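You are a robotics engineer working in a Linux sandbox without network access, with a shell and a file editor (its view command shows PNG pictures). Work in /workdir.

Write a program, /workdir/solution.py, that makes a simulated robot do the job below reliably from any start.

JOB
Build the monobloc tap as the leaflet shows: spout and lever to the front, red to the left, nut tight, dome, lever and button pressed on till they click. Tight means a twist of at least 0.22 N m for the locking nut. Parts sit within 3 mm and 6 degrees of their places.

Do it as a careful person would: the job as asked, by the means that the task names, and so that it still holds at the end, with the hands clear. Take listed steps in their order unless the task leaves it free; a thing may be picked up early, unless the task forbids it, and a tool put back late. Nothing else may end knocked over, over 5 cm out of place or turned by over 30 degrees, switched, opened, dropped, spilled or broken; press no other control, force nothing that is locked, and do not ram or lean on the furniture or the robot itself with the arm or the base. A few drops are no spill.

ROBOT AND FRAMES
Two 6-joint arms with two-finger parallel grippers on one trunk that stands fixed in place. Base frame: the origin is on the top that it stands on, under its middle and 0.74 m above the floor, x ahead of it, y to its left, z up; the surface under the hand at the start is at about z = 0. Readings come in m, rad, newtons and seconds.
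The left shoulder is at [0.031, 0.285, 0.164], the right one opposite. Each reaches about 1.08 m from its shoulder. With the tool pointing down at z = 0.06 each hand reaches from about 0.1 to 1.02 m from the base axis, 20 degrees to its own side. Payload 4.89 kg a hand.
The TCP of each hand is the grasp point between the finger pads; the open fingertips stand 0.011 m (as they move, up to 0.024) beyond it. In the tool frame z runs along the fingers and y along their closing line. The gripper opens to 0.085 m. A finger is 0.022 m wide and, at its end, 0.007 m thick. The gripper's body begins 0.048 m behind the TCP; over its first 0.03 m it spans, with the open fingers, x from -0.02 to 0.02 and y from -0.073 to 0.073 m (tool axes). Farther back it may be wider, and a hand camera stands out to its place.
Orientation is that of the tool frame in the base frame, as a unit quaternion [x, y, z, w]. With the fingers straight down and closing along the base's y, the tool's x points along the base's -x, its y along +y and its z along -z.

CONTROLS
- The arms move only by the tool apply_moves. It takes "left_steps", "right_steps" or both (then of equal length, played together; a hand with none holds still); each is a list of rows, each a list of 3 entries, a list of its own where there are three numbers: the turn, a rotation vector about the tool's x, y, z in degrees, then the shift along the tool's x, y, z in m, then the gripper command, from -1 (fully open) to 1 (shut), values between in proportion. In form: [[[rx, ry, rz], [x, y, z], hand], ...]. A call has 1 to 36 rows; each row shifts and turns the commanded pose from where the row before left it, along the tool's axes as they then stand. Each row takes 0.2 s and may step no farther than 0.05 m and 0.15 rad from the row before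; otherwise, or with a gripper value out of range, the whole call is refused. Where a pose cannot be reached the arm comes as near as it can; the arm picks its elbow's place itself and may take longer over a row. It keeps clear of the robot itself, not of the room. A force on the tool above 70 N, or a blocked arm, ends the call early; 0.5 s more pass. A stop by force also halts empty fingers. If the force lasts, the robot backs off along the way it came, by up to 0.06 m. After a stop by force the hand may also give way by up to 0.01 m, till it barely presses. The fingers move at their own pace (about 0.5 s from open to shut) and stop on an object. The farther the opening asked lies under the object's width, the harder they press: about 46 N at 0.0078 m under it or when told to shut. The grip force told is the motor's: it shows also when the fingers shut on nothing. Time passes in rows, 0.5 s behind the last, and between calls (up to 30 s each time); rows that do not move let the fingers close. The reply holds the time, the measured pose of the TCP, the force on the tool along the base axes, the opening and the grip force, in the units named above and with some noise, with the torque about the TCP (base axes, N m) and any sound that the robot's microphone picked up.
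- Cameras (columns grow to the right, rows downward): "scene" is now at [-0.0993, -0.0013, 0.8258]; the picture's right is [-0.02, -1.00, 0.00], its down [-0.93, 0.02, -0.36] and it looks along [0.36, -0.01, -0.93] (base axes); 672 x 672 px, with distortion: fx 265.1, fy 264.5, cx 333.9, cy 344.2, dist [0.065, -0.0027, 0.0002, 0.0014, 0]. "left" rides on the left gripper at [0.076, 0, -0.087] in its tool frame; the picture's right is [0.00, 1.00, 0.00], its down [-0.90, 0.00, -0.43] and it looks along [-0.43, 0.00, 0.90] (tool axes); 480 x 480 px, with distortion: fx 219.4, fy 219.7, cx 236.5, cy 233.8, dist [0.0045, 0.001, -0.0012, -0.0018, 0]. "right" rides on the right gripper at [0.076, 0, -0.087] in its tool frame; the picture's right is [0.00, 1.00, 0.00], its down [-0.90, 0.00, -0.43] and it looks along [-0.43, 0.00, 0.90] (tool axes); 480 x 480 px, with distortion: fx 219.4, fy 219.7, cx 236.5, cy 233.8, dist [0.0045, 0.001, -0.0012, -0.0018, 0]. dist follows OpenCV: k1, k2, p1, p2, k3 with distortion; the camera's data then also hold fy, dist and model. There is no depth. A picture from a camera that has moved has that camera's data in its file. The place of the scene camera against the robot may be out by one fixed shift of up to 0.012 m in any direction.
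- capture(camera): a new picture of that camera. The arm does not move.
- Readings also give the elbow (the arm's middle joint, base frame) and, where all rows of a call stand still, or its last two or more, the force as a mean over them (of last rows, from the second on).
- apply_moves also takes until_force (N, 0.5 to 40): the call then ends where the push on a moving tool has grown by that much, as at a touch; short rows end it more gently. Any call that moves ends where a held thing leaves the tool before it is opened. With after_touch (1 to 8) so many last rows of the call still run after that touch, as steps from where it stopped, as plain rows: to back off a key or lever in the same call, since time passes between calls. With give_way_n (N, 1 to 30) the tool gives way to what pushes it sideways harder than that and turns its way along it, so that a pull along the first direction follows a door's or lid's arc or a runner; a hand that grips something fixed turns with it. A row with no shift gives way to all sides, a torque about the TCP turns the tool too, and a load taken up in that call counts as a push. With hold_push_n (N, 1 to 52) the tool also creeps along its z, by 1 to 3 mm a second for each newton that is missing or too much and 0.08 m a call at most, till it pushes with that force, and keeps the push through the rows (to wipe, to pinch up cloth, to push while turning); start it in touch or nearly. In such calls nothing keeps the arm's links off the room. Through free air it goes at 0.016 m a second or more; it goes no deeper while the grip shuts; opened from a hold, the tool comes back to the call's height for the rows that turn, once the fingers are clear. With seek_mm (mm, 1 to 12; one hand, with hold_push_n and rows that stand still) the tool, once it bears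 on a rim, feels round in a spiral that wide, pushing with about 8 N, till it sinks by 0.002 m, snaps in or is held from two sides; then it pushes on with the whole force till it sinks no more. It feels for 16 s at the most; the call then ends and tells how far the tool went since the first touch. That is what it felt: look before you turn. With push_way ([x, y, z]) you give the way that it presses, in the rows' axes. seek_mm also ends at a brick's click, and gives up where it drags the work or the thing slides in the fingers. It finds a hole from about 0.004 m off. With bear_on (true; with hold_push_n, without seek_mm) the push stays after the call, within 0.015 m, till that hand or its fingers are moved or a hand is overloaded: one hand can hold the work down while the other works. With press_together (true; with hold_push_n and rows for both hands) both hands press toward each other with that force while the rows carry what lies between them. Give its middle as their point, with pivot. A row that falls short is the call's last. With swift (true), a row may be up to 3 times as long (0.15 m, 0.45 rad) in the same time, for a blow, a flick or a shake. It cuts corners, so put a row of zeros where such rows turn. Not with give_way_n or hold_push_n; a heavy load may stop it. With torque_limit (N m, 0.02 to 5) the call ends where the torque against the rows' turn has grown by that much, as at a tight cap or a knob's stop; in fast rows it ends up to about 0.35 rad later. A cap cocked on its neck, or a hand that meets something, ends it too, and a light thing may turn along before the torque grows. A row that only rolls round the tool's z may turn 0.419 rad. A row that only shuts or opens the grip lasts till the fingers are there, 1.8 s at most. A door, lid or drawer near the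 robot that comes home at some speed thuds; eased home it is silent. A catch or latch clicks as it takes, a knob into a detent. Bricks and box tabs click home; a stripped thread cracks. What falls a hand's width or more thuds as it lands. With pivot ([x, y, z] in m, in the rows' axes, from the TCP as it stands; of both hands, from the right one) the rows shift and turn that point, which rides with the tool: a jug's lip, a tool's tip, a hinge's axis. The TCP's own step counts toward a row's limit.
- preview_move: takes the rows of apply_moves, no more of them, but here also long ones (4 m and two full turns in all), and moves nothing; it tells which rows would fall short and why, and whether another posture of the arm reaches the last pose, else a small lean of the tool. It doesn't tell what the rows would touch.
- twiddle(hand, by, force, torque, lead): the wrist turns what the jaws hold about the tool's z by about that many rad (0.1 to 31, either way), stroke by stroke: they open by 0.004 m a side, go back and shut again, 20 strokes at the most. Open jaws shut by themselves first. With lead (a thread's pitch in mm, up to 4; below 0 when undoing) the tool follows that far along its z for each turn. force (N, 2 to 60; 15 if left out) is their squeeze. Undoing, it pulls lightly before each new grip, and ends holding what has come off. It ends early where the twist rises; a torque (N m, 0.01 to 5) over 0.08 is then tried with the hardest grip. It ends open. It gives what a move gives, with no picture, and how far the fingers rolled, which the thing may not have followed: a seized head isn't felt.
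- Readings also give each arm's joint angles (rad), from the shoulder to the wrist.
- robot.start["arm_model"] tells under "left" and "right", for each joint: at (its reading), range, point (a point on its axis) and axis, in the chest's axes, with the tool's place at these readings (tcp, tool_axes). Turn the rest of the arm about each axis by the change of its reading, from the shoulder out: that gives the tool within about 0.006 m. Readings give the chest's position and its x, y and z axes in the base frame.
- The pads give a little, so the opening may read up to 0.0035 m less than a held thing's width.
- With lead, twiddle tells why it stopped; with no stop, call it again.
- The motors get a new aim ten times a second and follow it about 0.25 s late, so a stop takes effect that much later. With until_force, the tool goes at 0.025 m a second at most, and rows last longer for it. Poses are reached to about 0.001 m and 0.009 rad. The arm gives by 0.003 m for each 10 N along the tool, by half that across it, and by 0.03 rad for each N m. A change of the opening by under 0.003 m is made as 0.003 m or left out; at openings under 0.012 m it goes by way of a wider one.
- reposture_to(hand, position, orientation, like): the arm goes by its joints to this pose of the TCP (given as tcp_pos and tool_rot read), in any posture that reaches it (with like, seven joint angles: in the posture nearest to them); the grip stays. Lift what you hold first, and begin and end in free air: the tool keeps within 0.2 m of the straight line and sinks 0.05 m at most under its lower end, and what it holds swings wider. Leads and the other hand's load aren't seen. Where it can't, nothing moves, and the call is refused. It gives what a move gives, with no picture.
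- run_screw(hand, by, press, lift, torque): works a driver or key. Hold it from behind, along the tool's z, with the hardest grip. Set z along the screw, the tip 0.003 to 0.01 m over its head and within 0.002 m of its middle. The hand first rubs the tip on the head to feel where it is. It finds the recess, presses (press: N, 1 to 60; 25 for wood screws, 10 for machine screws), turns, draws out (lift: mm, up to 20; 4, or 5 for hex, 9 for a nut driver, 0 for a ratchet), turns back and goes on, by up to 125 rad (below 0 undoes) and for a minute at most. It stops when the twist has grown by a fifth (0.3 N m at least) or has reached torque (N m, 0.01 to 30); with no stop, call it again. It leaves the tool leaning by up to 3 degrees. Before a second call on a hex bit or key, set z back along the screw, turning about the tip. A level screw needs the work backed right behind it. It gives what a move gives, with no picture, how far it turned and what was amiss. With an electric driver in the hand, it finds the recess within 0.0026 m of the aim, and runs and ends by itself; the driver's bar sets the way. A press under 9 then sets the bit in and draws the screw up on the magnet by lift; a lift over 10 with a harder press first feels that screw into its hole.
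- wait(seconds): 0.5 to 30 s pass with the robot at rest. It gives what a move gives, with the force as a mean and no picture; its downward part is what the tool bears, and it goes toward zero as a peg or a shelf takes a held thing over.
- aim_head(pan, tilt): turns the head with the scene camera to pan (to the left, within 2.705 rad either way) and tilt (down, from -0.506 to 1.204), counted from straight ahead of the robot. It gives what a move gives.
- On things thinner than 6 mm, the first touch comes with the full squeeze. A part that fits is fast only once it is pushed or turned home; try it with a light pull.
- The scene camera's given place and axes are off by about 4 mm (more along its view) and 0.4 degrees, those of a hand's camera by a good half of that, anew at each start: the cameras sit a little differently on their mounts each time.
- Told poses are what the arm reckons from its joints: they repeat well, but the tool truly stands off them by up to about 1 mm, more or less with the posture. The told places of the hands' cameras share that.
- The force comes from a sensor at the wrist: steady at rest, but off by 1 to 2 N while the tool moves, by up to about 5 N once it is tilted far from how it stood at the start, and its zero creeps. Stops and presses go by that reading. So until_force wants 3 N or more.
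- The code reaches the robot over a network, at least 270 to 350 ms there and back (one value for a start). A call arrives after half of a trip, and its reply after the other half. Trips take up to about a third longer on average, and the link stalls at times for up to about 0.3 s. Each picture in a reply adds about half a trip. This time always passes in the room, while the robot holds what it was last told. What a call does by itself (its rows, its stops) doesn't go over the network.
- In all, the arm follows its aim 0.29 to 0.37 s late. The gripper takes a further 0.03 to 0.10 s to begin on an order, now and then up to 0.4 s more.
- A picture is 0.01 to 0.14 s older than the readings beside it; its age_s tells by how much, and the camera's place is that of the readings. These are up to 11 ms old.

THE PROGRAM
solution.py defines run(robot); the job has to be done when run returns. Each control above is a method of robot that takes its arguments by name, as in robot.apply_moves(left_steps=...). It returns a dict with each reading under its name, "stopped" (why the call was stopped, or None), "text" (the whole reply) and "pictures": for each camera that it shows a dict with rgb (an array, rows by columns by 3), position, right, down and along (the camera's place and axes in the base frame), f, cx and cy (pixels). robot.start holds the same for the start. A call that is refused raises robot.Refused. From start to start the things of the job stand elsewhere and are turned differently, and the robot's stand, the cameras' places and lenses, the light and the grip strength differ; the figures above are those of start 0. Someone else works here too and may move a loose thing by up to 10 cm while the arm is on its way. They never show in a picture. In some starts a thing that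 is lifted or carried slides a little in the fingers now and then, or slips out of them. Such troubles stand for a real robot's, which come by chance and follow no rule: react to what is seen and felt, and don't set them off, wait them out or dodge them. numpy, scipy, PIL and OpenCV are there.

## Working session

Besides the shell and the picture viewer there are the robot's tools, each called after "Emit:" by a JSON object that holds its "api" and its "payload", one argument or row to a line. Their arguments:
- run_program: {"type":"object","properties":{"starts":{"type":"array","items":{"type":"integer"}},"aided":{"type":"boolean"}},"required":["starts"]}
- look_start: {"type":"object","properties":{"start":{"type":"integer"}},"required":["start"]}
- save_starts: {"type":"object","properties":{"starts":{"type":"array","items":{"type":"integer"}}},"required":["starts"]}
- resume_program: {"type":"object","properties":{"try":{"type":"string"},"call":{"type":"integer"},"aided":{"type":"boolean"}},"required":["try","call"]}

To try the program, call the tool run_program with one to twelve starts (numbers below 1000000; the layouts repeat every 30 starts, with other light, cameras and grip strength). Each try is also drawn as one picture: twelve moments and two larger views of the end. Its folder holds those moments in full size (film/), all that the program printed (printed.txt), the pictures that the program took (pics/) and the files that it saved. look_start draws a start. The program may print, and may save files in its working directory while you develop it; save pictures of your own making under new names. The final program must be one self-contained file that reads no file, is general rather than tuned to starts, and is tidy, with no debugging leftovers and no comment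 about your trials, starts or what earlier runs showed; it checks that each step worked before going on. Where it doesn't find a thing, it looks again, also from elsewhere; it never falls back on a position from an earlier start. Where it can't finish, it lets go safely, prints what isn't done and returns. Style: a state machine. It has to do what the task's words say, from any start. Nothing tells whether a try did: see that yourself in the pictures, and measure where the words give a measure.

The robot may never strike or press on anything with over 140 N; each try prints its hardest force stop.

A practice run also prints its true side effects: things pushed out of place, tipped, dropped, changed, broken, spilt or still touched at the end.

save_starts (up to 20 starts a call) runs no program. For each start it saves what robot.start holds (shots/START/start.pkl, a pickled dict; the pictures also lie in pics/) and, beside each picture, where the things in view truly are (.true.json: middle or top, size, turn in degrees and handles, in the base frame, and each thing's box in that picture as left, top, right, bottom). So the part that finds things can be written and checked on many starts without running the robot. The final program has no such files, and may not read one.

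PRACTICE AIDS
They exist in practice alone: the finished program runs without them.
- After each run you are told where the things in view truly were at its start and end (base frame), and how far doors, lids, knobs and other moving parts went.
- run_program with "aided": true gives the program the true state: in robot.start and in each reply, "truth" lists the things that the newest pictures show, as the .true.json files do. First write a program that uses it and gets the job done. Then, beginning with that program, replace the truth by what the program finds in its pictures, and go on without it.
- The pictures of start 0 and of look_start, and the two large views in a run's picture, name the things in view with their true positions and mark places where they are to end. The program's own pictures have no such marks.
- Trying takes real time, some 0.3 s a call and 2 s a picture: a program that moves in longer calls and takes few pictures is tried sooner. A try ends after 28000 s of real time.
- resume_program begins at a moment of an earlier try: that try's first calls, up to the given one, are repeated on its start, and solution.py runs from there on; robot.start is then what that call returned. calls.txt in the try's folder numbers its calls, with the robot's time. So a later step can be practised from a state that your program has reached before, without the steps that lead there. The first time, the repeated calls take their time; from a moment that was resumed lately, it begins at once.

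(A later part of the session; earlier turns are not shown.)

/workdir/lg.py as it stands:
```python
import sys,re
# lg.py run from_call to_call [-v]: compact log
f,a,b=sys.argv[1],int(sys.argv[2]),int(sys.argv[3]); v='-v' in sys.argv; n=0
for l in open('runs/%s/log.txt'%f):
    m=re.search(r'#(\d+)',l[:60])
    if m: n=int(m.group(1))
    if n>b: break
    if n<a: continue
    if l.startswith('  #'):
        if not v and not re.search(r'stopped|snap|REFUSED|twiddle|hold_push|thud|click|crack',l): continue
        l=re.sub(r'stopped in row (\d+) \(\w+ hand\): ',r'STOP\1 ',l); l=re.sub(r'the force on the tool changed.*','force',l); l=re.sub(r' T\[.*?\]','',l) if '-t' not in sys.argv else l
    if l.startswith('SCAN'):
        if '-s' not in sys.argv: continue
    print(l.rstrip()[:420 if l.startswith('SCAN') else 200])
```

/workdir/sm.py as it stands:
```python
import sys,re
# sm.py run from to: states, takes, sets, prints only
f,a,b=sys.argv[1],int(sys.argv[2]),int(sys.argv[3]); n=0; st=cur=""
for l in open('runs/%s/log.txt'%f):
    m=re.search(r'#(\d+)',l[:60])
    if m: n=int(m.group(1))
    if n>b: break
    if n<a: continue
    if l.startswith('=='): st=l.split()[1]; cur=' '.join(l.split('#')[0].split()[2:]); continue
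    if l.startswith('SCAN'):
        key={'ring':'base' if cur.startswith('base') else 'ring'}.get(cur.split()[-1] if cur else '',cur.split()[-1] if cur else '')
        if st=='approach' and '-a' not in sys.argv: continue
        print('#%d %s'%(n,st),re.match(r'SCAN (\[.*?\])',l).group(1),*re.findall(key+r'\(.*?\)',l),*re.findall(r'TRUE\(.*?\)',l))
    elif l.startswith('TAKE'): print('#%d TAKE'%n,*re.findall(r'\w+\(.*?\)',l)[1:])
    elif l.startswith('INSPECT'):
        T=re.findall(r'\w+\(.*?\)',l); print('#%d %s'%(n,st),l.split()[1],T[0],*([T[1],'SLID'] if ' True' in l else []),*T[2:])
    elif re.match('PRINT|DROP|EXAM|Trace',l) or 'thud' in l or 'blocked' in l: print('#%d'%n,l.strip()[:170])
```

```bash
cd /workdir; python3 sm.py 028_start11 36 100 -a | cut -c1-230; python3 sm.py 028_start2 56 80 -a | cut -c1-230;  python3 sm.py 028_start16 45 135 -a | cut -c1-230
```

```text
#38 #38 t92  l2  -> 329.8 -84.4 161.8 F[0.3, -0.4, 0.0] T[0.09, 0.05, 0.01] w65.6 thud
#38 DROPPED base ring [0.3298 -0.0844 0.1618]
#38 PRINT base ring: let go on purpose
#40 locate [pic14] base(330.4 -84.4 43.0 y-4.9 t0.0 m0.43) TRUE(330 -85 43 y-16 t0)
#40 locate [pic14] base(330.4 -84.4 43.0 y-4.9 t0.0 m0.43) TRUE(330 -85 43 y-16 t0)
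#43 EXAMINE pic15 base(330.2 -85.0 42.6 y-4.9 t0.1 m0.64) 0.0376 TRUE(330 -85 43 y-16 t0)
#45 approach [pic16] ring(186.9 190.3 4.2 y0.0 t0.0 m0.68) ring(225.1 305.6 3.9 y0.0 t0.0 m0.64) TRUE(187 190 4 y70 t0) TRUE(225 305 4 y104 t0)
#47 TAKE ring(187.2 190.2 4.1 y0.2 t0.0 m0.51) TRUE(187 190 4 y70 t0) TRUE(225 305 4 y104 t0)
#54 bring pic18 ring(330.0 -83.5 154.0 y-4.9 t0.1 m0.00) TRUE(330 -84 154 y65 t0) TRUE(225 305 4 y104 t0)
#59 #59 t131  l2  -> 330.8 -84.7 167.7 F[0.6, 0.4, 0.0] T[-0.05, 0.07, 0.0] w58.1 thud
#59 DROPPED lower bearing ring [0.3308 -0.0847 0.1677]
#59 PRINT lower bearing ring: let go on purpose
#71 locate [pic19 pic20] ring(225.5 305.9 3.8 y0.0 t0.0 m0.72) TRUE(330 -85 52 y68 t0) TRUE(225 305 4 y104 t0)
#75 approach [pic21] ring(225.0 306.1 3.8 y-0.0 t0.0 m0.82) TRUE(330 -85 52 y68 t0) TRUE(225 305 4 y104 t0)
#77 TAKE ring(225.4 305.6 3.6 y0.2 t0.0 m0.63) TRUE(330 -85 52 y68 t0) TRUE(225 305 4 y104 t0)
#84 set_down pic23 ring(219.4 120.2 23.0 y-44.6 t0.3 m0.00) ring(219.8 120.3 21.0 y-44.6 t4.2 m0.73) SLID TRUE(330 -85 52 y68 t0) TRUE(219 120 24 y59 t0)
#86 set_down pic24 ring(221.2 120.3 24.2 y-44.8 t0.1 m0.00) TRUE(330 -85 52 y68 t0) TRUE(221 120 27 y59 t5)
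#90 set_down [pic25] ring(220.3 121.0 4.0 y-0.1 t0.0 m0.84) TRUE(330 -85 52 y68 t0) TRUE(221 120 4 y58 t0)
#92 locate [pic26] ring(220.2 120.7 4.0 y-0.0 t0.0 m0.70) ring(330.0 -81.3 52.8 y-0.2 t2.1 m0.59 L) TRUE(330 -85 52 y68 t0) TRUE(221 120 4 y58 t0)
#96 locate [pic27 pic28] ring(220.1 120.3 3.9 y0.2 t0.0 m0.71) ring(329.2 -81.5 53.6 y-0.4 t1.3 m0.53 L) TRUE(330 -85 52 y68 t0) TRUE(221 120 4 y58 t0)
#98 approach [pic29] ring(220.4 120.1 3.9 y0.4 t0.0 m0.68) ring(329.2 -81.5 53.6 y-0.4 t1.3 m0.53 L) TRUE(330 -85 52 y68 t0) TRUE(221 120 4 y58 t0)
#100 TAKE ring(220.9 119.9 3.8 y0.9 t0.0 m0.54) TRUE(330 -85 52 y68 t0) TRUE(221 120 4 y58 t0)
#58 DROPPED lower bearing ring [0.3797 -0.0345 0.1629]
#58 PRINT lower bearing ring: let go on purpose
#62 locate [pic19 pic20] ring(98.6 147.6 4.0 y0.0 t0.0 m0.72) TRUE(100 147 4 y56 t0) TRUE(380 -35 52 y-20 t0)
#64 approach [pic21] ring(99.0 147.7 3.9 y0.3 t0.0 m0.68) TRUE(100 147 4 y56 t0) TRUE(380 -35 52 y-20 t0)
#66 TAKE ring(99.9 146.8 3.8 y1.1 t0.0 m0.53) TRUE(100 147 4 y56 t0) TRUE(380 -35 52 y-20 t0)
#72 bring pic23 ring(379.4 -35.0 154.8 y24.8 t0.0 m0.00) TRUE(379 -35 155 y80 t0) TRUE(380 -35 52 y-20 t0)
#77 EXAMINE pic24 ring(378.3 -34.3 51.5 y25.4 t0.1 m0.58) 0.0475 TRUE(380 -35 60 y82 t0) TRUE(380 -35 52 y-20 t0)
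#79 approach [pic25] spout(363.9 -212.4 51.4 y25.7 t1.7 m0.65 L) TRUE(363 -212 56 y24 t0)
#47 DROPPED base ring [0.3288 -0.0844 0.1576]
#47 PRINT base ring: let go on purpose
#49 locate [pic18] base(323.2 -77.8 132.8 y140.2 t20.7 m0.58 L) TRUE(329 -84 129 y-39 t15)
#54 locate [pic19 pic20] base(328.3 -83.6 129.8 y88.2 t13.2 m0.79 L) TRUE(329 -84 129 y-39 t15)
#56 approach [pic21] base(328.3 -83.4 130.5 y89.6 t14.3 m0.71 L) TRUE(329 -84 129 y-39 t15)
#61 TAKE base(329.1 -84.3 130.1 y89.4 t13.9 m0.75 L) TRUE(329 -84 129 y-39 t15)
#66 bring pic23 base(329.4 -83.8 156.6 y154.8 t0.3 m0.00) TRUE(329 -84 155 y26 t0)
#74 EXAMINE pic24 base(329.7 -84.8 44.0 y155.0 t0.2 m0.55) 0.0390 TRUE(330 -85 43 y23 t0)
#76 approach [pic25] ring(178.2 -5.2 3.9 y-1.2 t0.0 m0.71) ring(234.7 296.0 4.1 y-0.5 t0.0 m0.52) TRUE(179 -6 4 y-153 t0) TRUE(235 295 4 y20 t0)
#78 PRINT lower bearing ring: the fingers met something on the way down
#80 locate [pic26] ring(128.3 11.5 4.0 y-0.1 t0.0 m0.68) ring(235.4 295.1 4.0 y-0.2 t0.0 m0.53) TRUE(129 11 4 y-153 t0) TRUE(235 295 4 y20 t0)
#86 locate [pic27 pic28] ring(128.1 11.3 4.2 y-0.1 t0.0 m0.70) ring(235.4 295.1 4.0 y-0.2 t0.0 m0.53) TRUE(129 11 4 y-153 t0) TRUE(235 295 4 y20 t0)
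#90 approach [pic29] ring(128.2 11.2 4.2 y-0.0 t0.0 m0.69) ring(235.4 295.1 4.0 y-0.2 t0.0 m0.53) TRUE(129 11 4 y-153 t0) TRUE(235 295 4 y20 t0)
#92 TAKE ring(128.2 10.1 4.3 y-0.4 t0.1 m0.49) TRUE(129 11 4 y-153 t0) TRUE(235 295 4 y20 t0)
#97 bring pic31 ring(329.6 -84.4 154.6 y100.2 t0.5 m0.00) TRUE(329 -84 154 y-52 t1) TRUE(235 295 4 y20 t0)
#102 DROPPED lower bearing ring [0.3297 -0.0844 0.1672]
#102 PRINT lower bearing ring: let go on purpose
#110 locate [pic32 pic33] ring(234.8 295.1 4.1 y-0.2 t0.0 m0.71) TRUE(330 -84 127 y-57 t14) TRUE(235 295 4 y20 t0)
#112 approach [pic34] ring(235.1 294.8 4.1 y-0.2 t0.0 m0.77) TRUE(330 -84 127 y-57 t14) TRUE(235 295 4 y20 t0)
#114 TAKE ring(235.9 294.7 4.0 y-0.0 t0.0 m0.55) TRUE(330 -84 127 y-57 t14) TRUE(235 295 4 y20 t0)
#122 set_down pic36 ring(310.4 209.8 22.6 y-29.9 t0.3 m0.00) TRUE(330 -84 127 y-57 t14) TRUE(310 210 23 y-10 t0)
#126 set_down [pic37] ring(309.5 210.7 4.0 y-0.2 t0.0 m0.77) TRUE(330 -84 127 y-57 t14) TRUE(310 211 4 y-10 t0)
#128 locate [pic38] ring(309.3 210.8 4.0 y-0.1 t0.0 m0.71) TRUE(330 -84 127 y-57 t14) TRUE(310 211 4 y-10 t0)
#132 locate [pic39 pic40] ring(309.5 210.9 4.2 y-0.3 t0.0 m0.71) TRUE(330 -84 127 y-57 t14) TRUE(310 211 4 y-10 t0)
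#134 approach [pic41] ring(309.9 210.8 4.1 y-0.2 t0.0 m0.68) TRUE(330 -84 127 y-57 t14) TRUE(310 211 4 y-10 t0)
```

```bash
cd /workdir && python3 sm.py 028_start16 155 235 -a | cut -c1-200; python3 lg.py 028_start16 172 206 -v | cut -c1-200
```

```text
#155 TAKE spout(318.9 -249.0 56.9 y-22.4 t1.0 m0.70 L) TRUE(319 -248 56 y-22 t0)
#161 #161 t348  r2  -> 298.8 -148.7 185.8 F[0.4, -0.6, 0.0] T[0.11, 0.06, 0.0] w32.8 thud
#161 DROPPED spout 10/13 [0.2988 -0.1487 0.1858]
#161 PRINT spout: let go on purpose
#163 locate [pic47] spout(338.9 -205.3 28.3 y158.2 t20.6 m0.28 L) TRUE(251 -137 50 y-3 t33)
#167 locate [pic48 pic49] spout(206.1 -126.4 29.7 y-178.4 t20.6 m0.41 L) TRUE(251 -137 50 y-3 t33)
#169 approach [pic50] spout(213.1 -135.2 27.0 y177.1 t17.7 m0.30 L) TRUE(251 -137 50 y-3 t33)
#171 approach [pic51] spout(213.4 -136.1 32.9 y176.7 t13.6 m0.28 L) TRUE(251 -137 50 y-3 t33)
#174 TAKE spout(213.3 -136.4 34.7 y177.1 t13.6 m0.12 L) TRUE(251 -137 50 y-3 t33)
#177 approach [pic53] spout(211.8 -135.4 31.8 y176.7 t15.2 m0.30 L) TRUE(251 -137 50 y-3 t33)
#180 TAKE spout(210.9 -137.3 31.6 y175.9 t14.9 m0.14 L) TRUE(251 -137 50 y-3 t33)
#185 PRINT spout: the right arm was stopped: stopped in row 12 (right hand): the force on the tool passed its limit at 96 N (the readings are from after the stop); the command
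#187 set_down pic55 spout(152.5 -63.4 48.8 y-86.4 t17.4 m0.00) spout(152.9 -74.5 47.4 y91.0 t109.2 m0.37) SLID TRUE(151 -26 37 y93 t10)
#190 hand_over pic56 spout(291.2 74.1 347.3 y-136.0 t89.2 m0.00) spout(276.5 93.9 345.3 y-174.1 t105.8 m0.35) SLID TRUE(253 106 351 y133 t65)
#192 hand_over pic57 spout(337.1 58.2 330.0 y-124.1 t64.8 m0.00) spout(333.6 53.2 344.4 y-123.7 t33.8 m0.49) SLID TRUE(341 61 357 y53 t88)
#194 hand_over pic58 spout(288.2 25.9 340.6 y6.2 t64.0 m0.00) spout(284.9 40.9 361.1 y2.2 t61.0 m0.42) SLID TRUE(278 37 346 y144 t63)
#203 PRINT spout: the hands met each other
#205 set_down pic59 spout(145.6 -68.9 126.1 y-10.7 t90.6 m0.00) spout(145.8 -68.1 126.9 y-75.7 t86.3 m0.33) SLID TRUE(142 -76 99 y65 t30)
#207 set_down pic60 spout(154.9 -57.2 120.6 y-74.5 t86.1 m0.00) spout(156.7 -53.3 111.2 y-92.2 t82.0 m0.38) SLID TRUE(152 -65 93 y65 t30)
#209 set_down pic61 spout(156.2 -58.1 119.1 y-92.2 t82.0 m0.00) TRUE(151 -70 101 y65 t30)
#213 set_down [pic62] spout(161.3 -71.4 27.8 y58.7 t19.0 m0.72 L) TRUE(162 -72 28 y59 t19)
#215 locate [pic63] spout(161.0 -71.3 27.9 y58.5 t19.0 m0.71 L) TRUE(162 -72 28 y59 t19)
#219 locate [pic64 pic65] spout(162.1 -70.5 26.9 y59.1 t18.8 m0.69 L) TRUE(162 -72 28 y59 t19)
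#221 approach [pic66] spout(161.4 -71.5 28.8 y59.1 t18.5 m0.79 L) TRUE(162 -72 28 y59 t19)
#224 TAKE spout(162.3 -70.5 29.5 y59.1 t16.4 m0.61 L) TRUE(162 -72 28 y59 t19)
#230 #230 t535  r2  -> 197.7 -62.1 184.3 F[1.0, -0.8, -0.7] T[0.16, 0.16, 0.0] w32.8 thud
#230 DROPPED spout 8/14 [0.1977 -0.0621 0.1843]
#230 PRINT spout: let go on purpose
#232 locate [pic68] spout(172.1 -80.5 27.9 y46.9 t19.3 m0.73 L) TRUE(173 -82 28 y48 t19)
== take spout #172 cpu59
  #173 t381  r1  -> 194.7 -134.6 151.9 F[-0.3, 0.0, 0.6] w35.1
  #174 t386  r22 {'until_force': 7} -> 194.8 -134.9 43.3 F[-0.5, 0.2, 0.9] w35.1
TAKE spout(213.4 -136.1 32.9 y176.7 t13.6 m0.28 L) spout(213.3 -136.4 34.7 y177.1 t13.6 m0.12 L) pic52 TRUE(251 -137 50 y-3 t33)
  #176 t389  r5  -> 195.0 -134.9 152.8 F[0.0, 0.1, 0.4] w35.1
== approach spout #176 cpu59
  #177 t390  r1  -> 195.3 -134.9 151.5 F[-0.2, -0.1, 0.6] w35.1
== take spout #178 cpu60
  #179 t393  r1  -> 193.6 -134.1 151.8 F[-0.2, -0.5, 0.7] w35.1
  #180 t398  r22 {'until_force': 7} -> 191.9 -133.7 42.7 F[-0.2, 0.0, 1.0] w35.1
TAKE spout(211.8 -135.4 31.8 y176.7 t15.2 m0.30 L) spout(210.9 -137.3 31.6 y175.9 t14.9 m0.14 L) pic54 TRUE(251 -137 50 y-3 t33)
  #182 t400  r1  -> 192.7 -134.5 41.0 F[-0.7, -0.2, 0.7] w35.1
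  #183 t402  r2  -> 192.5 -134.7 41.0 F[-1.0, -0.3, 0.4] w20.3
  #184 t404  r3  -> 192.2 -135.0 61.3 F[0.1, 0.0, -2.8] w20.3
  #185 t408  r16  -> 240.6 -141.0 114.7 F[8.0, -14.7, -1.9] w42.3  STOP12 the force on the tool passed its limit at 96 N (the readin
PRINT spout: the right arm was stopped: stopped in row 12 (right hand): the force on the tool passed its limit at 96 N (the readings are from after the stop); the commanded pose is now the measured on
== recover spout #185 cpu60
  #186 t411  r6  -> 240.5 -141.4 239.0 F[-0.3, -0.8, -3.3] w20.9
== set_down spout #186 cpu60
  #187 t414  r9  -> 153.7 -82.2 58.8 F[1.3, -0.6, -0.1] w20.9
INSPECT pic55 spout(152.5 -63.4 48.8 y-86.4 t17.4 m0.00) spout(152.9 -74.5 47.4 y91.0 t109.2 m0.37) True TRUE(151 -26 37 y93 t10)
== hand_over spout #188 cpu63
  #189 t422  r17  -> 353.7 -232.6 373.6 F[0.4, -0.4, -3.4] w20.9
  #190 t428  r20  -> 293.8 61.2 351.5 F[-0.1, -0.2, -5.0] w20.9
INSPECT pic56 spout(291.2 74.1 347.3 y-136.0 t89.2 m0.00) spout(276.5 93.9 345.3 y-174.1 t105.8 m0.35) True TRUE(253 106 351 y133 t65)
  #192 t433  r12  -> 320.4 35.3 305.5 F[-0.6, 0.0, -4.1] w20.3
INSPECT pic57 spout(337.1 58.2 330.0 y-124.1 t64.8 m0.00) spout(333.6 53.2 344.4 y-123.7 t33.8 m0.49) True TRUE(341 61 357 y53 t88)
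  #194 t439  r15  -> 313.5 -4.0 318.9 F[-1.5, 0.8, -1.9] w20.3
INSPECT pic58 spout(288.2 25.9 340.6 y6.2 t64.0 m0.00) spout(284.9 40.9 361.1 y2.2 t61.0 m0.42) True TRUE(278 37 346 y144 t63)
  #196 t442  l8  -> 339.8 240.3 380.5 F[0.1, 0.1, -0.5] w35.1
  #197 t445  l9  -> 250.7 98.1 418.8 F[3.0, 5.0, -2.0] w37.1
  #198 t446  l1  -> 250.1 97.2 417.7 F[3.1, 4.8, -1.4] w37.7
  #199 t448  l16 {'until_force': 6} -> 257.5 87.2 411.9 F[0.0, 3.5, -0.8] w38.0  STOP6 force
  #201 t451  l9  -> 340.2 239.1 378.9 F[0.0, -0.4, -0.5] w35.1
  #202 t454  l8  -> 358.9 560.2 359.6 F[0.5, -0.3, -0.2] w84.7
  #203 t459  r19  -> 357.7 -240.3 372.7 F[-0.2, -0.1, -3.1] w20.9
PRINT spout: the hands met each other
== recover spout #203 cpu67
  #204 t460  r1  -> 357.6 -240.6 373.7 F[-0.2, -0.4, -3.9] w20.9
== set_down spout #204 cpu67
  #205 t471  r17  -> 116.2 -128.8 113.1 F[0.4, -0.8, -3.3] w20.9
INSPECT pic59 spout(145.6 -68.9 126.1 y-10.7 t90.6 m0.00) spout(145.8 -68.1 126.9 y-75.7 t86.3 m0.33) True TRUE(142 -76 99 y65 t30)
```

```bash
cd /workdir && python3 sm.py 028_start2 80 225 -a | cut -c1-200; echo; python3 sm.py 028_start10 105 335 -a | cut -c1-200
```

```text
#82 TAKE spout(363.0 -211.6 53.8 y24.7 t0.6 m0.67 L) TRUE(363 -212 56 y24 t0)
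#88 DROPPED spout 11/13 [0.3393 -0.0766 0.1882]
#88 PRINT spout: let go on purpose
#90 locate [pic27] spout(280.2 -246.3 29.1 y-37.5 t166.1 m0.45 L) TRUE(286 -255 28 y-47 t19)
#90 locate [pic27] spout(280.2 -246.3 29.1 y-37.5 t166.1 m0.45 L) TRUE(286 -255 28 y-47 t19)
#93 approach [pic28] spout(280.2 -246.3 29.1 y-37.5 t166.1 m0.45 L) TRUE(286 -255 28 y-47 t19)
#95 TAKE spout(272.9 -243.6 32.7 y-42.1 t163.9 m0.17 L) TRUE(285 -256 28 y-47 t19)
#100 set_down pic30 spout(160.1 -90.1 52.3 y83.3 t100.9 m0.00) TRUE(191 -104 70 y164 t107)
#104 set_down [pic31] TRUE(164 -45 19 y-43 t90)
#106 locate [pic32] spout(168.0 -57.2 27.9 y44.6 t94.8 m0.45 L) TRUE(164 -45 19 y-43 t90)
#112 locate [pic33 pic34] spout(166.9 -47.4 21.0 y47.8 t88.6 m0.36 L) TRUE(164 -45 19 y-43 t90)
#118 approach [pic35] spout(166.1 -43.4 21.5 y47.9 t89.7 m0.43 L) TRUE(164 -45 19 y-43 t90)
#121 TAKE spout(164.6 -45.7 19.0 y47.2 t89.2 m0.52 L) TRUE(164 -45 19 y-43 t90)
#126 set_down pic37 spout(159.1 -30.4 46.1 y32.2 t19.3 m0.00) TRUE(159 -31 47 y32 t19)
#130 set_down [pic38] spout(159.4 -29.9 27.1 y32.5 t18.9 m0.58 L) TRUE(159 -31 28 y32 t19)
#132 locate [pic39] spout(159.2 -28.0 27.6 y31.4 t19.3 m0.55 L) TRUE(159 -31 28 y32 t19)
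#136 locate [pic40 pic41] spout(159.2 -29.8 25.8 y32.4 t18.9 m0.66 L) TRUE(159 -31 28 y32 t19)
#139 approach [pic42] spout(161.4 -30.1 26.7 y32.3 t18.6 m0.52 L) TRUE(159 -31 28 y32 t19)
#142 TAKE spout(161.2 -30.0 26.2 y31.9 t18.4 m0.50 L) TRUE(159 -31 28 y32 t19)
#150 #150 t377  r2  -> 176.8 -20.6 176.9 F[-0.6, 1.8, 0.5] T[-0.27, -0.06, -0.05] w32.6 thud
#150 DROPPED spout 5/13 [0.1768 -0.0206 0.1769]
#150 PRINT spout: let go on purpose
#152 locate [pic44] spout(165.9 -25.0 25.7 y31.9 t18.8 m0.48 L) TRUE(165 -27 28 y32 t19)
#156 locate [pic45 pic46] spout(166.6 -26.0 25.7 y32.5 t18.8 m0.55 L) TRUE(165 -27 28 y32 t19)
#159 approach [pic47] spout(165.5 -25.7 26.7 y32.9 t19.0 m0.63 L) TRUE(165 -27 28 y32 t19)
#162 TAKE spout(165.1 -26.3 27.7 y32.7 t18.0 m0.61 L) TRUE(165 -27 28 y32 t19)
#168 #168 t423  l2  -> 204.4 -20.0 181.9 F[0.5, -0.9, 0.3] T[0.11, 0.08, 0.04] w32.6 thud
#168 DROPPED spout 7/12 [0.2044 -0.0200 0.1819]
#168 PRINT spout: let go on purpose
#172 locate [pic49] spout(183.7 -24.7 27.3 y23.9 t18.1 m0.59 L) TRUE(184 -29 28 y26 t19)
#176 locate [pic50 pic51] spout(185.0 -27.7 26.1 y26.0 t18.7 m0.63 L) TRUE(184 -29 28 y26 t19)
#178 approach [pic52] spout(185.4 -27.3 27.1 y26.0 t18.7 m0.60 L) TRUE(184 -29 28 y26 t19)
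#180 TAKE spout(184.8 -28.3 27.1 y26.0 t18.5 m0.58 L) TRUE(184 -29 28 y26 t19)
#186 bring pic54 spout(303.5 -34.4 195.7 y0.5 t0.3 m0.00) TRUE(303 -34 196 y1 t1)
#193 bring pic55 spout(299.6 -36.8 192.7 y-0.2 t0.5 m0.00) TRUE(300 -37 194 y0 t1)
#199 bring pic56 spout(304.5 -35.5 195.7 y0.5 t0.3 m0.00) TRUE(305 -36 197 y1 t0)
#204 set_down pic57 spout(190.1 -30.0 47.3 y-29.9 t18.6 m0.00) TRUE(190 -30 48 y-30 t18)
#208 set_down [pic58] spout(191.4 -30.6 28.0 y-29.7 t19.1 m0.58 L) TRUE(191 -30 28 y-30 t19)
#210 locate [pic59] spout(191.1 -32.5 26.5 y-28.5 t18.9 m0.58 L) TRUE(191 -30 28 y-30 t19)
#214 locate [pic60 pic61] spout(190.4 -31.1 26.4 y-28.8 t18.6 m0.64 L) TRUE(191 -30 28 y-30 t19)
#218 approach [pic62] spout(191.6 -33.5 27.3 y-28.7 t18.1 m0.48 L) TRUE(191 -30 28 y-30 t19)
#221 TAKE spout(191.4 -33.4 26.6 y-27.9 t18.1 m0.53 L) TRUE(191 -30 28 y-30 t19)

#107 TAKE spout(334.1 -90.8 54.9 y-0.6 t0.5 m0.68 L) TRUE(334 -91 56 y-1 t0)
#113 #113 t251  r2  -> 346.1 -46.8 170.3 F[-0.3, 0.0, -0.8] T[-0.02, -0.06, -0.01] w32.8 thud
#113 DROPPED spout 7/12 [0.3461 -0.0468 0.1703]
#113 PRINT spout: let go on purpose
#115 locate [pic34] spout(257.8 -7.2 21.2 y-9.6 t98.1 m0.50 L) TRUE(257 -6 22 y177 t106)
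#119 locate [pic35 pic36] spout(257.2 -7.9 23.8 y-10.4 t104.3 m0.53 L) TRUE(257 -6 22 y177 t106)
#122 approach [pic37] spout(256.3 -7.5 23.3 y-10.8 t106.3 m0.47 L) TRUE(257 -6 22 y177 t106)
#124 approach [pic38] spout(256.6 -7.3 25.3 y-10.8 t108.9 m0.48 L) TRUE(257 -6 22 y177 t106)
#126 approach [pic39] spout(256.7 -7.4 25.3 y-11.3 t109.0 m0.48 L) TRUE(257 -6 22 y177 t106)
#129 TAKE spout(256.9 -6.9 24.8 y-11.0 t103.7 m0.43 L) TRUE(257 -6 22 y177 t106)
#134 set_down pic41 spout(220.5 60.0 44.0 y38.8 t18.9 m0.00) spout(217.2 63.2 42.0 y39.2 t19.6 m0.56) SLID TRUE(219 61 44 y38 t19)
#136 set_down pic42 spout(219.9 59.9 46.8 y158.8 t19.2 m0.00) spout(221.2 64.6 49.2 y158.5 t18.9 m0.51) SLID TRUE(221 62 49 y158 t19)
#138 set_down pic43 spout(220.1 59.9 48.6 y161.9 t19.9 m0.00) TRUE(220 57 48 y159 t20)
#142 set_down [pic44] spout(219.8 68.2 33.2 y162.5 t13.1 m0.42 L) TRUE(222 64 28 y157 t19)
#144 locate [pic45] spout(219.5 62.3 25.4 y155.2 t18.8 m0.56 L) TRUE(222 64 28 y157 t19)
#148 locate [pic46 pic47] spout(216.2 62.6 28.6 y154.6 t20.0 m0.34 L) TRUE(222 64 28 y157 t19)
#150 approach [pic48] spout(220.8 64.8 28.1 y157.3 t19.6 m0.54 L) TRUE(222 64 28 y157 t19)
#153 TAKE spout(221.5 63.6 26.7 y156.8 t18.5 m0.58 L) TRUE(222 64 28 y157 t19)
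#160 DROPPED spout 24/28 [0.3036 0.0661 0.1954]
#160 PRINT spout: let go on purpose
#162 locate [pic50] spout(188.9 106.6 22.4 y72.1 t94.4 m0.45 L) TRUE(183 108 19 y164 t90)
#166 locate [pic51 pic52] spout(181.9 109.2 22.4 y72.8 t96.3 m0.38 L) TRUE(183 108 19 y164 t90)
#168 approach [pic53] spout(182.9 109.5 25.7 y73.0 t98.7 m0.52 L) TRUE(183 108 19 y164 t90)
#171 TAKE spout(185.3 108.6 23.7 y74.7 t92.8 m0.36 L) TRUE(183 108 19 y164 t90)
#177 PRINT spout: the fingers didn't close on it
#179 locate [pic55] spout(180.1 110.1 19.2 y75.0 t90.3 m0.50 L) TRUE(182 108 19 y165 t90)
#185 locate [pic56 pic57] spout(179.8 109.2 17.7 y75.4 t91.6 m0.51 L) TRUE(182 108 19 y165 t90)
#189 approach [pic58] spout(179.5 110.3 19.2 y75.5 t92.6 m0.52 L) TRUE(182 108 19 y165 t90)
#192 TAKE spout(180.3 108.0 20.2 y75.7 t89.6 m0.48 L) TRUE(182 108 19 y165 t90)
#205 set_down pic60 spout(220.4 29.7 45.1 y58.1 t18.9 m0.00) TRUE(221 29 46 y59 t19)
#209 set_down [pic61] spout(219.5 30.1 26.2 y56.3 t18.6 m0.57 L) TRUE(221 28 28 y59 t19)
#213 locate [pic62] spout(219.8 31.4 26.2 y56.5 t19.1 m0.46 L) TRUE(221 28 28 y59 t19)
#217 locate [pic63 pic64] spout(221.5 29.5 26.9 y58.8 t19.1 m0.55 L) TRUE(221 28 28 y59 t19)
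#219 approach [pic65] spout(222.3 29.5 28.5 y59.2 t19.9 m0.58 L) TRUE(221 28 28 y59 t19)
#222 TAKE spout(221.2 29.1 26.3 y58.8 t18.8 m0.59 L) TRUE(221 28 28 y59 t19)
#228 DROPPED spout 12/15 [0.2947 0.0582 0.1923]
#228 PRINT spout: let go on purpose
#230 locate [pic67] spout(209.9 137.5 30.6 y-98.7 t164.4 m0.31 L) TRUE(203 158 19 y135 t90)
#234 locate [pic68 pic69] spout(196.7 161.1 21.7 y45.3 t92.7 m0.33 L) TRUE(203 158 19 y135 t90)
#236 approach [pic70] spout(200.3 157.5 19.0 y45.2 t89.2 m0.47 L) TRUE(203 158 19 y135 t90)
#239 TAKE spout(200.5 158.7 19.1 y44.7 t89.6 m0.45 L) TRUE(203 158 19 y135 t90)
#247 set_down pic72 spout(219.7 29.4 46.7 y57.4 t19.1 m0.00) TRUE(220 29 48 y57 t18)
#251 set_down [pic73] spout(219.5 29.7 26.7 y56.8 t18.5 m0.59 L) TRUE(219 30 28 y57 t19)
#255 locate [pic74] spout(217.2 33.3 26.5 y54.6 t19.1 m0.46 L) TRUE(219 30 28 y57 t19)
#259 locate [pic75 pic76] spout(219.3 30.9 27.0 y57.0 t19.2 m0.55 L) TRUE(219 30 28 y57 t19)
#261 approach [pic77] spout(219.9 31.3 28.6 y57.3 t20.0 m0.58 L) TRUE(219 30 28 y57 t19)
#264 TAKE spout(218.9 30.6 26.6 y56.9 t18.7 m0.57 L) TRUE(219 30 28 y57 t19)
#271 bring pic79 spout(303.2 65.1 195.0 y0.6 t0.2 m0.00) TRUE(303 65 196 y1 t1)
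#279 bring pic80 spout(304.4 65.2 196.4 y0.3 t0.4 m0.00) TRUE(304 65 197 y0 t1)
#287 set_down pic81 spout(219.9 59.7 46.7 y-29.6 t18.8 m0.00) TRUE(219 60 48 y-30 t19)
#291 set_down [pic82] spout(218.1 61.8 52.4 y-30.8 t4.7 m0.51 L) TRUE(220 60 28 y-30 t19)
#295 locate [pic83] spout(222.9 55.9 30.0 y-28.8 t20.9 m0.45 L) TRUE(220 60 28 y-30 t19)
#303 locate [pic84 pic85] spout(222.1 61.6 26.8 y-31.5 t18.6 m0.55 L) TRUE(220 60 28 y-30 t19)
#306 approach [pic86] spout(221.8 59.3 26.1 y-30.1 t19.2 m0.61 L) TRUE(220 60 28 y-30 t19)
#309 TAKE spout(221.3 59.8 27.4 y-30.1 t19.3 m0.55 L) TRUE(220 60 28 y-30 t19)
#315 bring pic88 spout(305.4 64.5 196.4 y-0.0 t0.5 m0.00) TRUE(305 64 197 y0 t1)
#323 bring pic89 spout(305.1 64.9 195.5 y0.1 t0.5 m0.00) TRUE(305 65 196 y1 t0)
#329 set_down pic90 spout(220.2 60.0 46.9 y29.8 t18.9 m0.00) TRUE(220 59 47 y30 t19)
#333 set_down [pic91] spout(217.1 57.2 52.8 y30.8 t5.3 m0.57 L) TRUE(219 59 28 y30 t19)
#335 PRINT Not done: spout, upper bearing ring, cartridge, locking nut, dome, lever, button
```

```bash
cd /workdir && for s in 11 17 21; do echo "--- $s"; python3 sm.py 028_start$s 105 400 | grep -v "ring\|base" | cut -c1-170 | grep "spout" | head -70; done
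```

```text
--- 11
#121 TAKE spout(248.8 -231.9 54.8 y-22.7 t0.7 m0.66 L) TRUE(248 -232 56 y-23 t0)
#127 PRINT spout: it slipped out of the fingers
#129 locate [pic36] spout(245.5 -123.0 26.8 y-54.4 t21.8 m0.62 L) TRUE(240 -126 28 y-56 t22)
#133 locate [pic37 pic38] spout(246.1 -122.6 25.7 y-55.7 t20.1 m0.47 L) TRUE(240 -126 28 y-56 t22)
#140 TAKE spout(241.0 -125.8 27.4 y-52.0 t22.1 m0.57 L) TRUE(240 -126 28 y-56 t22)
#147 set_down pic42 spout(218.7 89.9 46.5 y-28.0 t19.1 m0.00) TRUE(218 90 47 y-28 t19)
#151 set_down [pic43] spout(220.4 91.4 26.0 y-28.5 t19.2 m0.60 L) TRUE(218 90 28 y-28 t19)
#154 locate [pic44] spout(220.0 91.9 26.7 y-30.3 t17.5 m0.61 L) TRUE(218 90 28 y-28 t19)
#158 locate [pic45 pic46] spout(218.6 90.2 27.0 y-28.2 t19.4 m0.58 L) TRUE(218 90 28 y-28 t19)
#163 TAKE spout(218.2 90.0 27.6 y-28.4 t17.6 m0.62 L) TRUE(218 90 28 y-28 t19)
#170 DROPPED spout 4/13 [0.2334 0.0814 0.1546]
#170 PRINT spout: let go on purpose
#174 locate [pic49] spout(221.8 87.9 25.5 y-28.4 t18.7 m0.51 L) TRUE(221 88 28 y-28 t19)
#178 locate [pic50 pic51] spout(221.6 88.2 26.6 y-28.0 t18.9 m0.63 L) TRUE(221 88 28 y-28 t19)
#183 TAKE spout(221.1 87.8 27.1 y-27.9 t17.9 m0.60 L) TRUE(221 88 28 y-28 t19)
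#190 DROPPED spout 13/13 [0.2732 -0.0846 0.1982]
#190 PRINT spout: let go on purpose
#193 locate [pic54] spout(138.4 -171.4 30.5 y-10.0 t81.3 m0.42 L) TRUE(133 -169 24 y-107 t91)
#197 locate [pic55 pic56] spout(136.6 -171.6 23.7 y-11.0 t90.2 m0.46 L) TRUE(133 -169 24 y-107 t91)
#203 TAKE spout(135.0 -172.0 24.0 y-11.6 t90.9 m0.54 L) TRUE(133 -169 24 y-107 t91)
#210 PRINT spout: it slipped out of the fingers
#214 locate [pic60] spout(120.1 33.6 19.0 y145.0 t91.7 m0.53 L) TRUE(126 31 19 y-124 t90)
#222 locate [pic61 pic62] spout(124.1 31.6 20.3 y145.8 t91.7 m0.49 L) TRUE(126 31 19 y-124 t90)
#228 TAKE spout(122.9 30.2 19.5 y145.7 t90.9 m0.50 L) TRUE(126 31 19 y-124 t90)
#236 set_down pic65 spout(189.7 90.0 46.8 y141.2 t18.6 m0.00) spout(191.8 90.1 46.9 y145.1 t20.6 m0.56) SLID TRUE(192 87 49 y144 t20)
#240 set_down pic66 spout(190.2 90.4 45.9 y143.8 t18.7 m0.00) spout(188.1 86.8 48.9 y140.6 t16.8 m0.59) SLID TRUE(190 87 48 y143 t18)
#244 set_down pic67 spout(160.9 119.9 48.2 y169.0 t19.4 m0.00) TRUE(162 121 47 y174 t20)
#248 set_down [pic68] spout(160.4 114.5 27.3 y173.1 t19.0 m0.56 L) TRUE(161 115 28 y174 t19)
#250 locate [pic69] spout(159.6 115.8 25.8 y173.6 t18.7 m0.49 L) TRUE(161 115 28 y174 t19)
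#254 locate [pic70 pic71] spout(160.2 115.9 27.5 y174.3 t19.4 m0.56 L) TRUE(161 115 28 y174 t19)
#259 TAKE spout(160.4 115.4 27.8 y173.8 t17.9 m0.60 L) TRUE(161 115 28 y174 t19)
#278 EXAMINE pic76 spout(253.8 -83.8 106.5 y-0.6 t0.1 m0.68) 0.0616 TRUE(253 -84 110 y-1 t1)
--- 17
#204 TAKE spout(360.3 -227.0 54.8 y-8.5 t1.2 m0.64 L) TRUE(359 -229 56 y-8 t0)
#211 DROPPED spout 12/12 [0.3238 -0.0342 0.1979]
#211 PRINT spout: let go on purpose
#213 locate [pic61] spout(314.1 -149.1 29.5 y-41.3 t20.4 m0.56 L) TRUE(315 -153 28 y-43 t19)
#217 locate [pic62 pic63] spout(314.2 -152.7 26.4 y-41.3 t19.0 m0.57 L) TRUE(315 -153 28 y-43 t19)
#222 TAKE spout(314.8 -152.8 26.8 y-41.4 t18.9 m0.60 L) TRUE(315 -153 28 y-43 t19)
#230 DROPPED spout 10/13 [0.3255 -0.0892 0.1884]
#230 PRINT spout: let go on purpose
#232 locate [pic66] spout(261.6 -190.7 20.9 y-6.3 t86.5 m0.44 L) TRUE(259 -190 23 y-160 t101)
#236 locate [pic67 pic68] spout(259.7 -194.3 19.0 y-2.0 t92.5 m0.44 L) TRUE(259 -190 23 y-160 t101)
#240 TAKE spout(258.5 -192.1 22.5 y-3.7 t93.3 m0.45 L) TRUE(259 -190 23 y-160 t101)
#247 PRINT spout: it slipped out of the fingers
#249 locate [pic71] spout(214.1 -60.9 20.8 y-14.2 t90.0 m0.59 L) TRUE(215 -59 19 y-105 t90)
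#253 locate [pic72 pic73] spout(214.9 -60.4 20.5 y-15.4 t91.7 m0.51 L) TRUE(215 -59 19 y-105 t90)
#259 TAKE spout(211.8 -53.6 23.3 y-11.8 t90.2 m0.46 L) TRUE(215 -59 19 y-105 t90)
#264 TAKE spout(215.0 -61.3 19.6 y-15.5 t88.5 m0.59 L) TRUE(215 -59 19 y-105 t90)
#269 set_down pic78 spout(191.3 -60.3 46.7 y-148.0 t19.1 m0.00) spout(184.6 -50.5 58.8 y-132.6 t5.3 m0.35) SLID TRUE(186 -55 54 y-123 t3)
#271 set_down pic79 spout(159.3 -60.1 47.3 y-138.5 t19.1 m0.00) spout(158.7 -64.6 44.5 y-136.3 t17.1 m0.35) SLID TRUE(159 -65 43 y-131 t16)
#273 set_down pic80 spout(160.8 -59.8 46.0 y-136.8 t19.0 m0.00) spout(160.3 -57.7 48.1 y-135.9 t18.6 m0.35) SLID TRUE(161 -61 45 y-132 t18)
#277 set_down [pic81] spout(156.4 -60.0 26.5 y-135.3 t18.4 m0.63 L) TRUE(157 -57 28 y-135 t19)
#279 locate [pic82] spout(155.8 -57.4 26.0 y-134.9 t19.2 m0.69 L) TRUE(157 -57 28 y-135 t19)
#283 locate [pic83 pic84] spout(156.1 -58.9 25.7 y-135.6 t18.9 m0.67 L) TRUE(157 -57 28 y-135 t19)
#289 TAKE spout(155.2 -57.1 27.7 y-135.3 t17.6 m0.65 L) TRUE(157 -57 28 y-135 t19)
#295 PRINT spout: it slipped out of the fingers
#297 locate [pic87] spout(123.0 -45.9 19.6 y-153.4 t87.9 m0.56 L) TRUE(126 -44 19 y-63 t90)
#301 locate [pic88 pic89] spout(123.1 -47.5 18.8 y-153.8 t91.5 m0.52 L) TRUE(126 -44 19 y-63 t90)
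#309 TAKE spout(126.0 -43.3 22.8 y-151.4 t94.9 m0.41 L) TRUE(126 -44 19 y-63 t90)
#314 TAKE spout(125.8 -43.6 22.8 y-151.5 t95.4 m0.41 L) TRUE(126 -44 19 y-63 t90)
#319 set_down pic94 spout(161.4 0.8 46.2 y-62.8 t19.1 m0.00) spout(158.4 -2.9 43.9 y-62.4 t19.4 m0.48) SLID TRUE(154 3 44 y-77 t11)
#321 set_down pic95 spout(159.8 29.6 46.3 y-62.4 t19.2 m0.00) spout(151.1 22.5 39.9 y-70.4 t15.0 m0.53) SLID TRUE(156 35 46 y-77 t11)
#323 set_down pic96 spout(159.4 59.3 45.8 y-68.4 t19.1 m0.00) spout(162.0 61.8 47.8 y-69.1 t18.6 m0.53) SLID TRUE(164 73 52 y-74 t15)
#327 set_down [pic97] spout(163.9 80.3 28.2 y-74.5 t19.2 m0.44 L) TRUE(162 74 28 y-71 t19)
#329 locate [pic98] spout(164.5 73.3 26.0 y-73.6 t18.8 m0.60 L) TRUE(162 74 28 y-71 t19)
#335 locate [pic99 pic100] spout(162.4 71.7 25.7 y-71.5 t18.8 m0.74 L) TRUE(162 74 28 y-71 t19)
#341 TAKE spout(162.7 71.9 27.1 y-71.9 t19.2 m0.58 L) TRUE(162 74 28 y-71 t19)
#352 PRINT spout: it slipped out of the fingers
#354 locate [pic104] spout(308.6 -28.3 98.5 y-5.3 t3.4 m0.68 L) TRUE(304 -27 110 y-6 t1)
#358 locate [pic105 pic106] spout(309.9 -28.4 97.1 y-5.0 t2.6 m0.62 L) TRUE(304 -27 110 y-6 t1)
#361 EXAMINE pic107 spout(307.8 -28.1 100.1 y-6.0 t0.2 m0.65) 0.0552 TRUE(304 -27 110 y-6 t1)
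--- 21
#123 TAKE spout(285.3 -198.2 55.2 y-12.0 t0.9 m0.72 L) TRUE(285 -198 56 y-12 t0)
#131 DROPPED spout 4/13 [0.3054 -0.2028 0.1590]
#131 PRINT spout: let go on purpose
#133 locate [pic37] spout(284.2 -198.0 52.9 y-13.9 t1.5 m0.72 L) TRUE(283 -198 56 y-13 t0)
#137 locate [pic38 pic39] spout(283.5 -198.5 53.2 y-13.7 t0.7 m0.69 L) TRUE(283 -198 56 y-13 t0)
#141 TAKE spout(283.1 -198.7 54.3 y-13.4 t0.7 m0.70 L) TRUE(283 -198 56 y-13 t0)
#148 DROPPED spout 7/13 [0.2829 -0.1615 0.1682]
#148 PRINT spout: let go on purpose
#150 locate [pic42] spout(230.1 -130.4 21.1 y2.3 t90.5 m0.62 L) TRUE(229 -125 19 y-86 t90)
#154 locate [pic43 pic44] spout(230.3 -127.7 19.4 y4.1 t88.4 m0.60 L) TRUE(229 -125 19 y-86 t90)
#160 TAKE spout(229.0 -127.8 20.3 y3.2 t89.8 m0.52 L) TRUE(229 -125 19 y-86 t90)
#167 set_down pic48 spout(159.6 120.7 48.2 y128.7 t20.0 m0.00) TRUE(143 101 39 y158 t12)
#171 set_down [pic49] spout(152.8 101.3 30.9 y152.9 t21.6 m0.55 L) TRUE(146 106 28 y152 t19)
#176 locate [pic50] spout(146.2 108.1 25.8 y152.6 t18.3 m0.73 L) TRUE(146 106 28 y152 t19)
#180 locate [pic51 pic52] spout(145.8 107.1 26.0 y152.1 t18.4 m0.71 L) TRUE(146 106 28 y152 t19)
#185 TAKE spout(146.0 106.9 27.6 y151.7 t17.8 m0.63 L) TRUE(146 106 28 y152 t19)
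#193 DROPPED spout 9/24 [0.1560 0.0730 0.1257]
#193 PRINT spout: let go on purpose
#195 locate [pic55] spout(149.0 43.7 27.1 y114.5 t18.7 m0.60 L) TRUE(148 41 28 y113 t19)
#199 locate [pic56 pic57] spout(148.2 42.9 26.3 y114.0 t18.6 m0.63 L) TRUE(148 41 28 y113 t19)
#204 TAKE spout(149.8 42.9 27.2 y115.0 t18.0 m0.59 L) TRUE(148 41 28 y113 t19)
#232 EXAMINE pic64 spout(204.5 -35.5 100.2 y0.6 t0.1 m0.64) 0.0554 TRUE(203 -36 110 y1 t1)
```

```bash
cd /workdir && python3 lg.py 028_start10 156 210 -v | cut -c1-170; python3 lg.py 028_start10 264 292 -v | cut -c1-170
```

```text
  #156 t373  l1  -> 205.2 70.8 37.6 F[0.4, 0.2, 0.2] w34.8
  #157 t375  l2  -> 205.1 71.0 37.6 F[-0.1, 0.3, 1.1] w20.8
  #158 t377  l3  -> 204.5 71.3 57.6 F[0.0, -0.3, -3.1] w20.8
  #159 t383  l24  -> 303.5 66.0 195.7 F[-0.5, 0.2, -3.1] w20.8
  #160 t384  l2  -> 303.6 66.1 195.4 F[-0.7, 0.5, -0.3] w32.8
DROPPED spout 24/28 [0.3036 0.0661 0.1954]
PRINT spout: let go on purpose
== recover spout #160 cpu79
  #161 t386  l2  -> 303.6 66.1 240.0 F[-0.1, 0.6, 0.1] w32.8
== locate spout #161 cpu79
  #162 t387  l2  -> 362.8 99.9 220.1 F[0.1, -0.2, 0.6] w85.2
  #164 t394  l4  -> 214.5 121.5 162.0 F[0.0, -0.3, 0.7] w85.2
  #166 t399  l17  -> 163.7 120.9 161.3 F[0.1, 0.8, 0.2] w85.2
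== approach spout #167 cpu92
  #168 t416  l9  -> 196.8 97.0 149.1 F[0.8, -0.2, -0.1] w34.8
== take spout #169 cpu97
  #170 t417  l1  -> 198.6 97.9 150.3 F[0.1, 0.1, 0.0] w34.8
  #171 t423  l22 {'until_force': 7} -> 198.6 98.1 41.1 F[0.9, -0.3, 1.3] w34.8
TAKE spout(182.9 109.5 25.7 y73.0 t98.7 m0.52 L) spout(185.3 108.6 23.7 y74.7 t92.8 m0.36 L) pic54 TRUE(183 108 19 y164 t90)
  #173 t424  l1  -> 198.9 97.3 41.0 F[-0.4, -0.5, 0.7] w34.8
  #174 t426  l1  -> 199.4 97.7 41.0 F[0.2, -0.5, -0.2] w34.8
  #175 t427  l1  -> 199.2 97.8 40.6 F[-0.1, -0.3, 0.6] w34.8
  #176 t429  l2  -> 200.3 97.5 44.0 F[-0.1, 1.0, 13.9] w15.6
  #177 t432  l2  -> 201.5 97.2 46.0 F[0.5, -0.3, -0.1] w34.8
PRINT spout: the fingers didn't close on it
== recover spout #177 cpu97
  #178 t434  l8  -> 198.7 98.2 233.9 F[0.7, -0.2, -0.6] w34.8
== locate spout #178 cpu97
  #179 t436  l5  -> 201.0 169.4 228.4 F[-0.1, 0.3, 0.6] w85.2
  #181 t442  l2  -> 181.0 140.4 159.3 F[-0.4, -0.4, 0.2] w85.2
  #185 t448  l17  -> 206.2 95.2 159.4 F[-0.6, -0.1, 0.6] w85.2
== approach spout #186 cpu108
  #189 t463  l19  -> 193.3 126.5 144.3 F[1.3, -0.4, -0.7] w35.2
== take spout #190 cpu111
  #191 t465  l1  -> 193.7 127.7 144.8 F[0.9, -1.1, 0.3] w35.2
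  #192 t470  l22 {'until_force': 7} -> 193.7 126.3 35.2 F[1.0, -0.9, 0.6] w35.2
TAKE spout(179.5 110.3 19.2 y75.5 t92.6 m0.52 L) spout(180.3 108.0 20.2 y75.7 t89.6 m0.48 L) pic59 TRUE(182 108 19 y165 t90)
  #194 t472  l1  -> 193.8 125.7 36.2 F[0.9, -0.2, -0.1] w35.2
  #195 t473  l1  -> 193.7 125.7 36.2 F[1.7, -0.5, -0.1] w35.2
  #196 t474  l1  -> 193.7 125.8 36.3 F[1.5, -0.1, -0.2] w35.2
  #197 t476  l2  -> 194.3 126.1 36.4 F[1.0, 0.1, 0.2] w20.8
  #198 t477  l3  -> 193.4 126.1 56.8 F[0.2, -0.3, -4.3] w20.8
== set_down spout #198 cpu111
  #205 t485  l20  -> 217.2 52.8 60.6 F[-0.3, -1.9, -1.4] w20.8
INSPECT pic60 spout(220.4 29.7 45.1 y58.1 t18.9 m0.00) spout(220.9 29.0 44.9 y58.7 t18.6 m0.42) False TRUE(221 29 46 y59 t19)
  #207 t488  l5 {'until_force': 4} -> 217.7 52.3 42.2 F[-0.5, -1.2, -1.5] w20.8  STOP5 force
  #208 t489  l2  -> 217.8 52.3 42.2 F[-0.6, -1.1, 1.3] w35.2
  #209 t491  l5  -> 217.4 53.2 152.4 F[0.1, -1.1, 1.2] w35.2
== locate spout #210 cpu118
  #264 t631  l22 {'until_force': 7} -> 229.2 46.2 38.9 F[-0.7, -0.2, 0.6] w34.8
TAKE spout(219.9 31.3 28.6 y57.3 t20.0 m0.58 L) spout(218.9 30.6 26.6 y56.9 t18.7 m0.57 L) pic78 TRUE(219 30 28 y57 t19)
  #266 t633  l1  -> 228.4 45.9 37.8 F[-1.0, 0.3, 0.1] w34.8
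  #267 t634  l1  -> 228.5 45.8 37.8 F[-0.9, 0.3, 0.5] w34.8
  #268 t635  l1  -> 228.5 45.8 37.8 F[-0.7, 0.0, 0.6] w34.8
  #269 t637  l2  -> 228.5 45.9 37.3 F[-1.6, -0.2, 0.5] w20.8
  #270 t639  l3  -> 228.6 45.6 57.2 F[-0.8, 0.3, -2.9] w20.8
== bring spout #270 cpu161
  #271 t643  l15  -> 323.8 65.3 199.3 F[0.1, 0.0, -2.8] w20.8
INSPECT pic79 spout(303.2 65.1 195.0 y0.6 t0.2 m0.00) spout(302.5 65.2 195.9 y1.7 t1.4 m0.63) False TRUE(303 65 196 y1 t1)
  #273 t645  l1  -> 324.6 65.5 199.4 F[-0.7, -0.1, -3.3] w20.8
  #274 t646  l1  -> 324.5 65.5 199.5 F[-0.2, 0.1, -3.1] w20.8
  #275 t647  l1  -> 325.0 64.6 199.6 F[-0.4, 0.0, -2.6] w20.8
== insert spout #275 cpu161
  #276 t652  l20 {'until_force': 5} -> 324.5 64.9 113.2 F[0.3, -1.0, -0.9] w20.8  STOP20 force
FELT True 0.0638 TRUE(303 65 196 y1 t1)
  #277 t658  l3 {'hold_push_n': 8, 'seek_mm': 5} -> 324.2 64.8 113.0 F[0.2, -0.3, -2.2] w20.8  STOP3 it sank and bears again, or is held from two sides; the comm
SOUGHT 0.0639 TRUE(303 65 196 y1 t1)
  #278 t660  l4  -> 323.8 65.2 200.7 F[-0.5, -0.1, -2.4] w20.8
== bring spout #278 cpu161
  #279 t661  l1  -> 325.0 65.3 200.6 F[-0.4, 0.0, -2.8] w20.8
INSPECT pic80 spout(304.4 65.2 196.4 y0.3 t0.4 m0.00) spout(303.7 64.4 195.2 y1.5 t0.6 m0.65) False TRUE(304 65 197 y0 t1)
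  #281 t663  l1  -> 325.3 64.3 199.7 F[-0.7, -0.5, -2.6] w20.8
  #282 t664  l1  -> 325.4 64.4 199.7 F[-0.8, -0.3, -2.9] w20.8
  #283 t666  l1  -> 324.1 64.9 199.9 F[-0.6, -0.5, -3.4] w20.8
== insert spout #283 cpu162
  #284 t670  l20 {'until_force': 5} -> 324.2 65.1 113.2 F[-0.7, -0.1, -1.6] w20.8  STOP20 force
FELT True 0.0640 TRUE(304 65 197 y0 t1)
  #285 t677  l3 {'hold_push_n': 8, 'seek_mm': 5} -> 323.9 64.8 113.0 F[-0.5, -0.3, -1.2] w20.8  STOP3 it sank and bears again, or is held from two sides; the comm
SOUGHT 0.0642 TRUE(304 65 197 y0 t1)
  #286 t679  l4  -> 323.9 65.1 199.7 F[0.0, 0.3, -3.0] w20.8
== set_down spout #286 cpu162
  #287 t683  l11  -> 235.6 50.8 57.4 F[0.0, -0.1, -2.5] w20.8
INSPECT pic81 spout(219.9 59.7 46.7 y-29.6 t18.8 m0.00) spout(219.7 60.1 46.4 y-29.5 t18.9 m0.56) False TRUE(219 60 48 y-30 t19)
  #289 t686  l5 {'until_force': 4} -> 236.4 50.5 37.8 F[-0.4, 0.1, -2.0] w20.8  STOP5 force
  #290 t688  l2  -> 236.3 50.4 37.9 F[-0.8, 0.1, 0.9] w34.8
  #291 t690  l5  -> 236.1 50.5 148.0 F[-0.4, -0.1, 0.7] w34.8
== locate spout #292 cpu167
```

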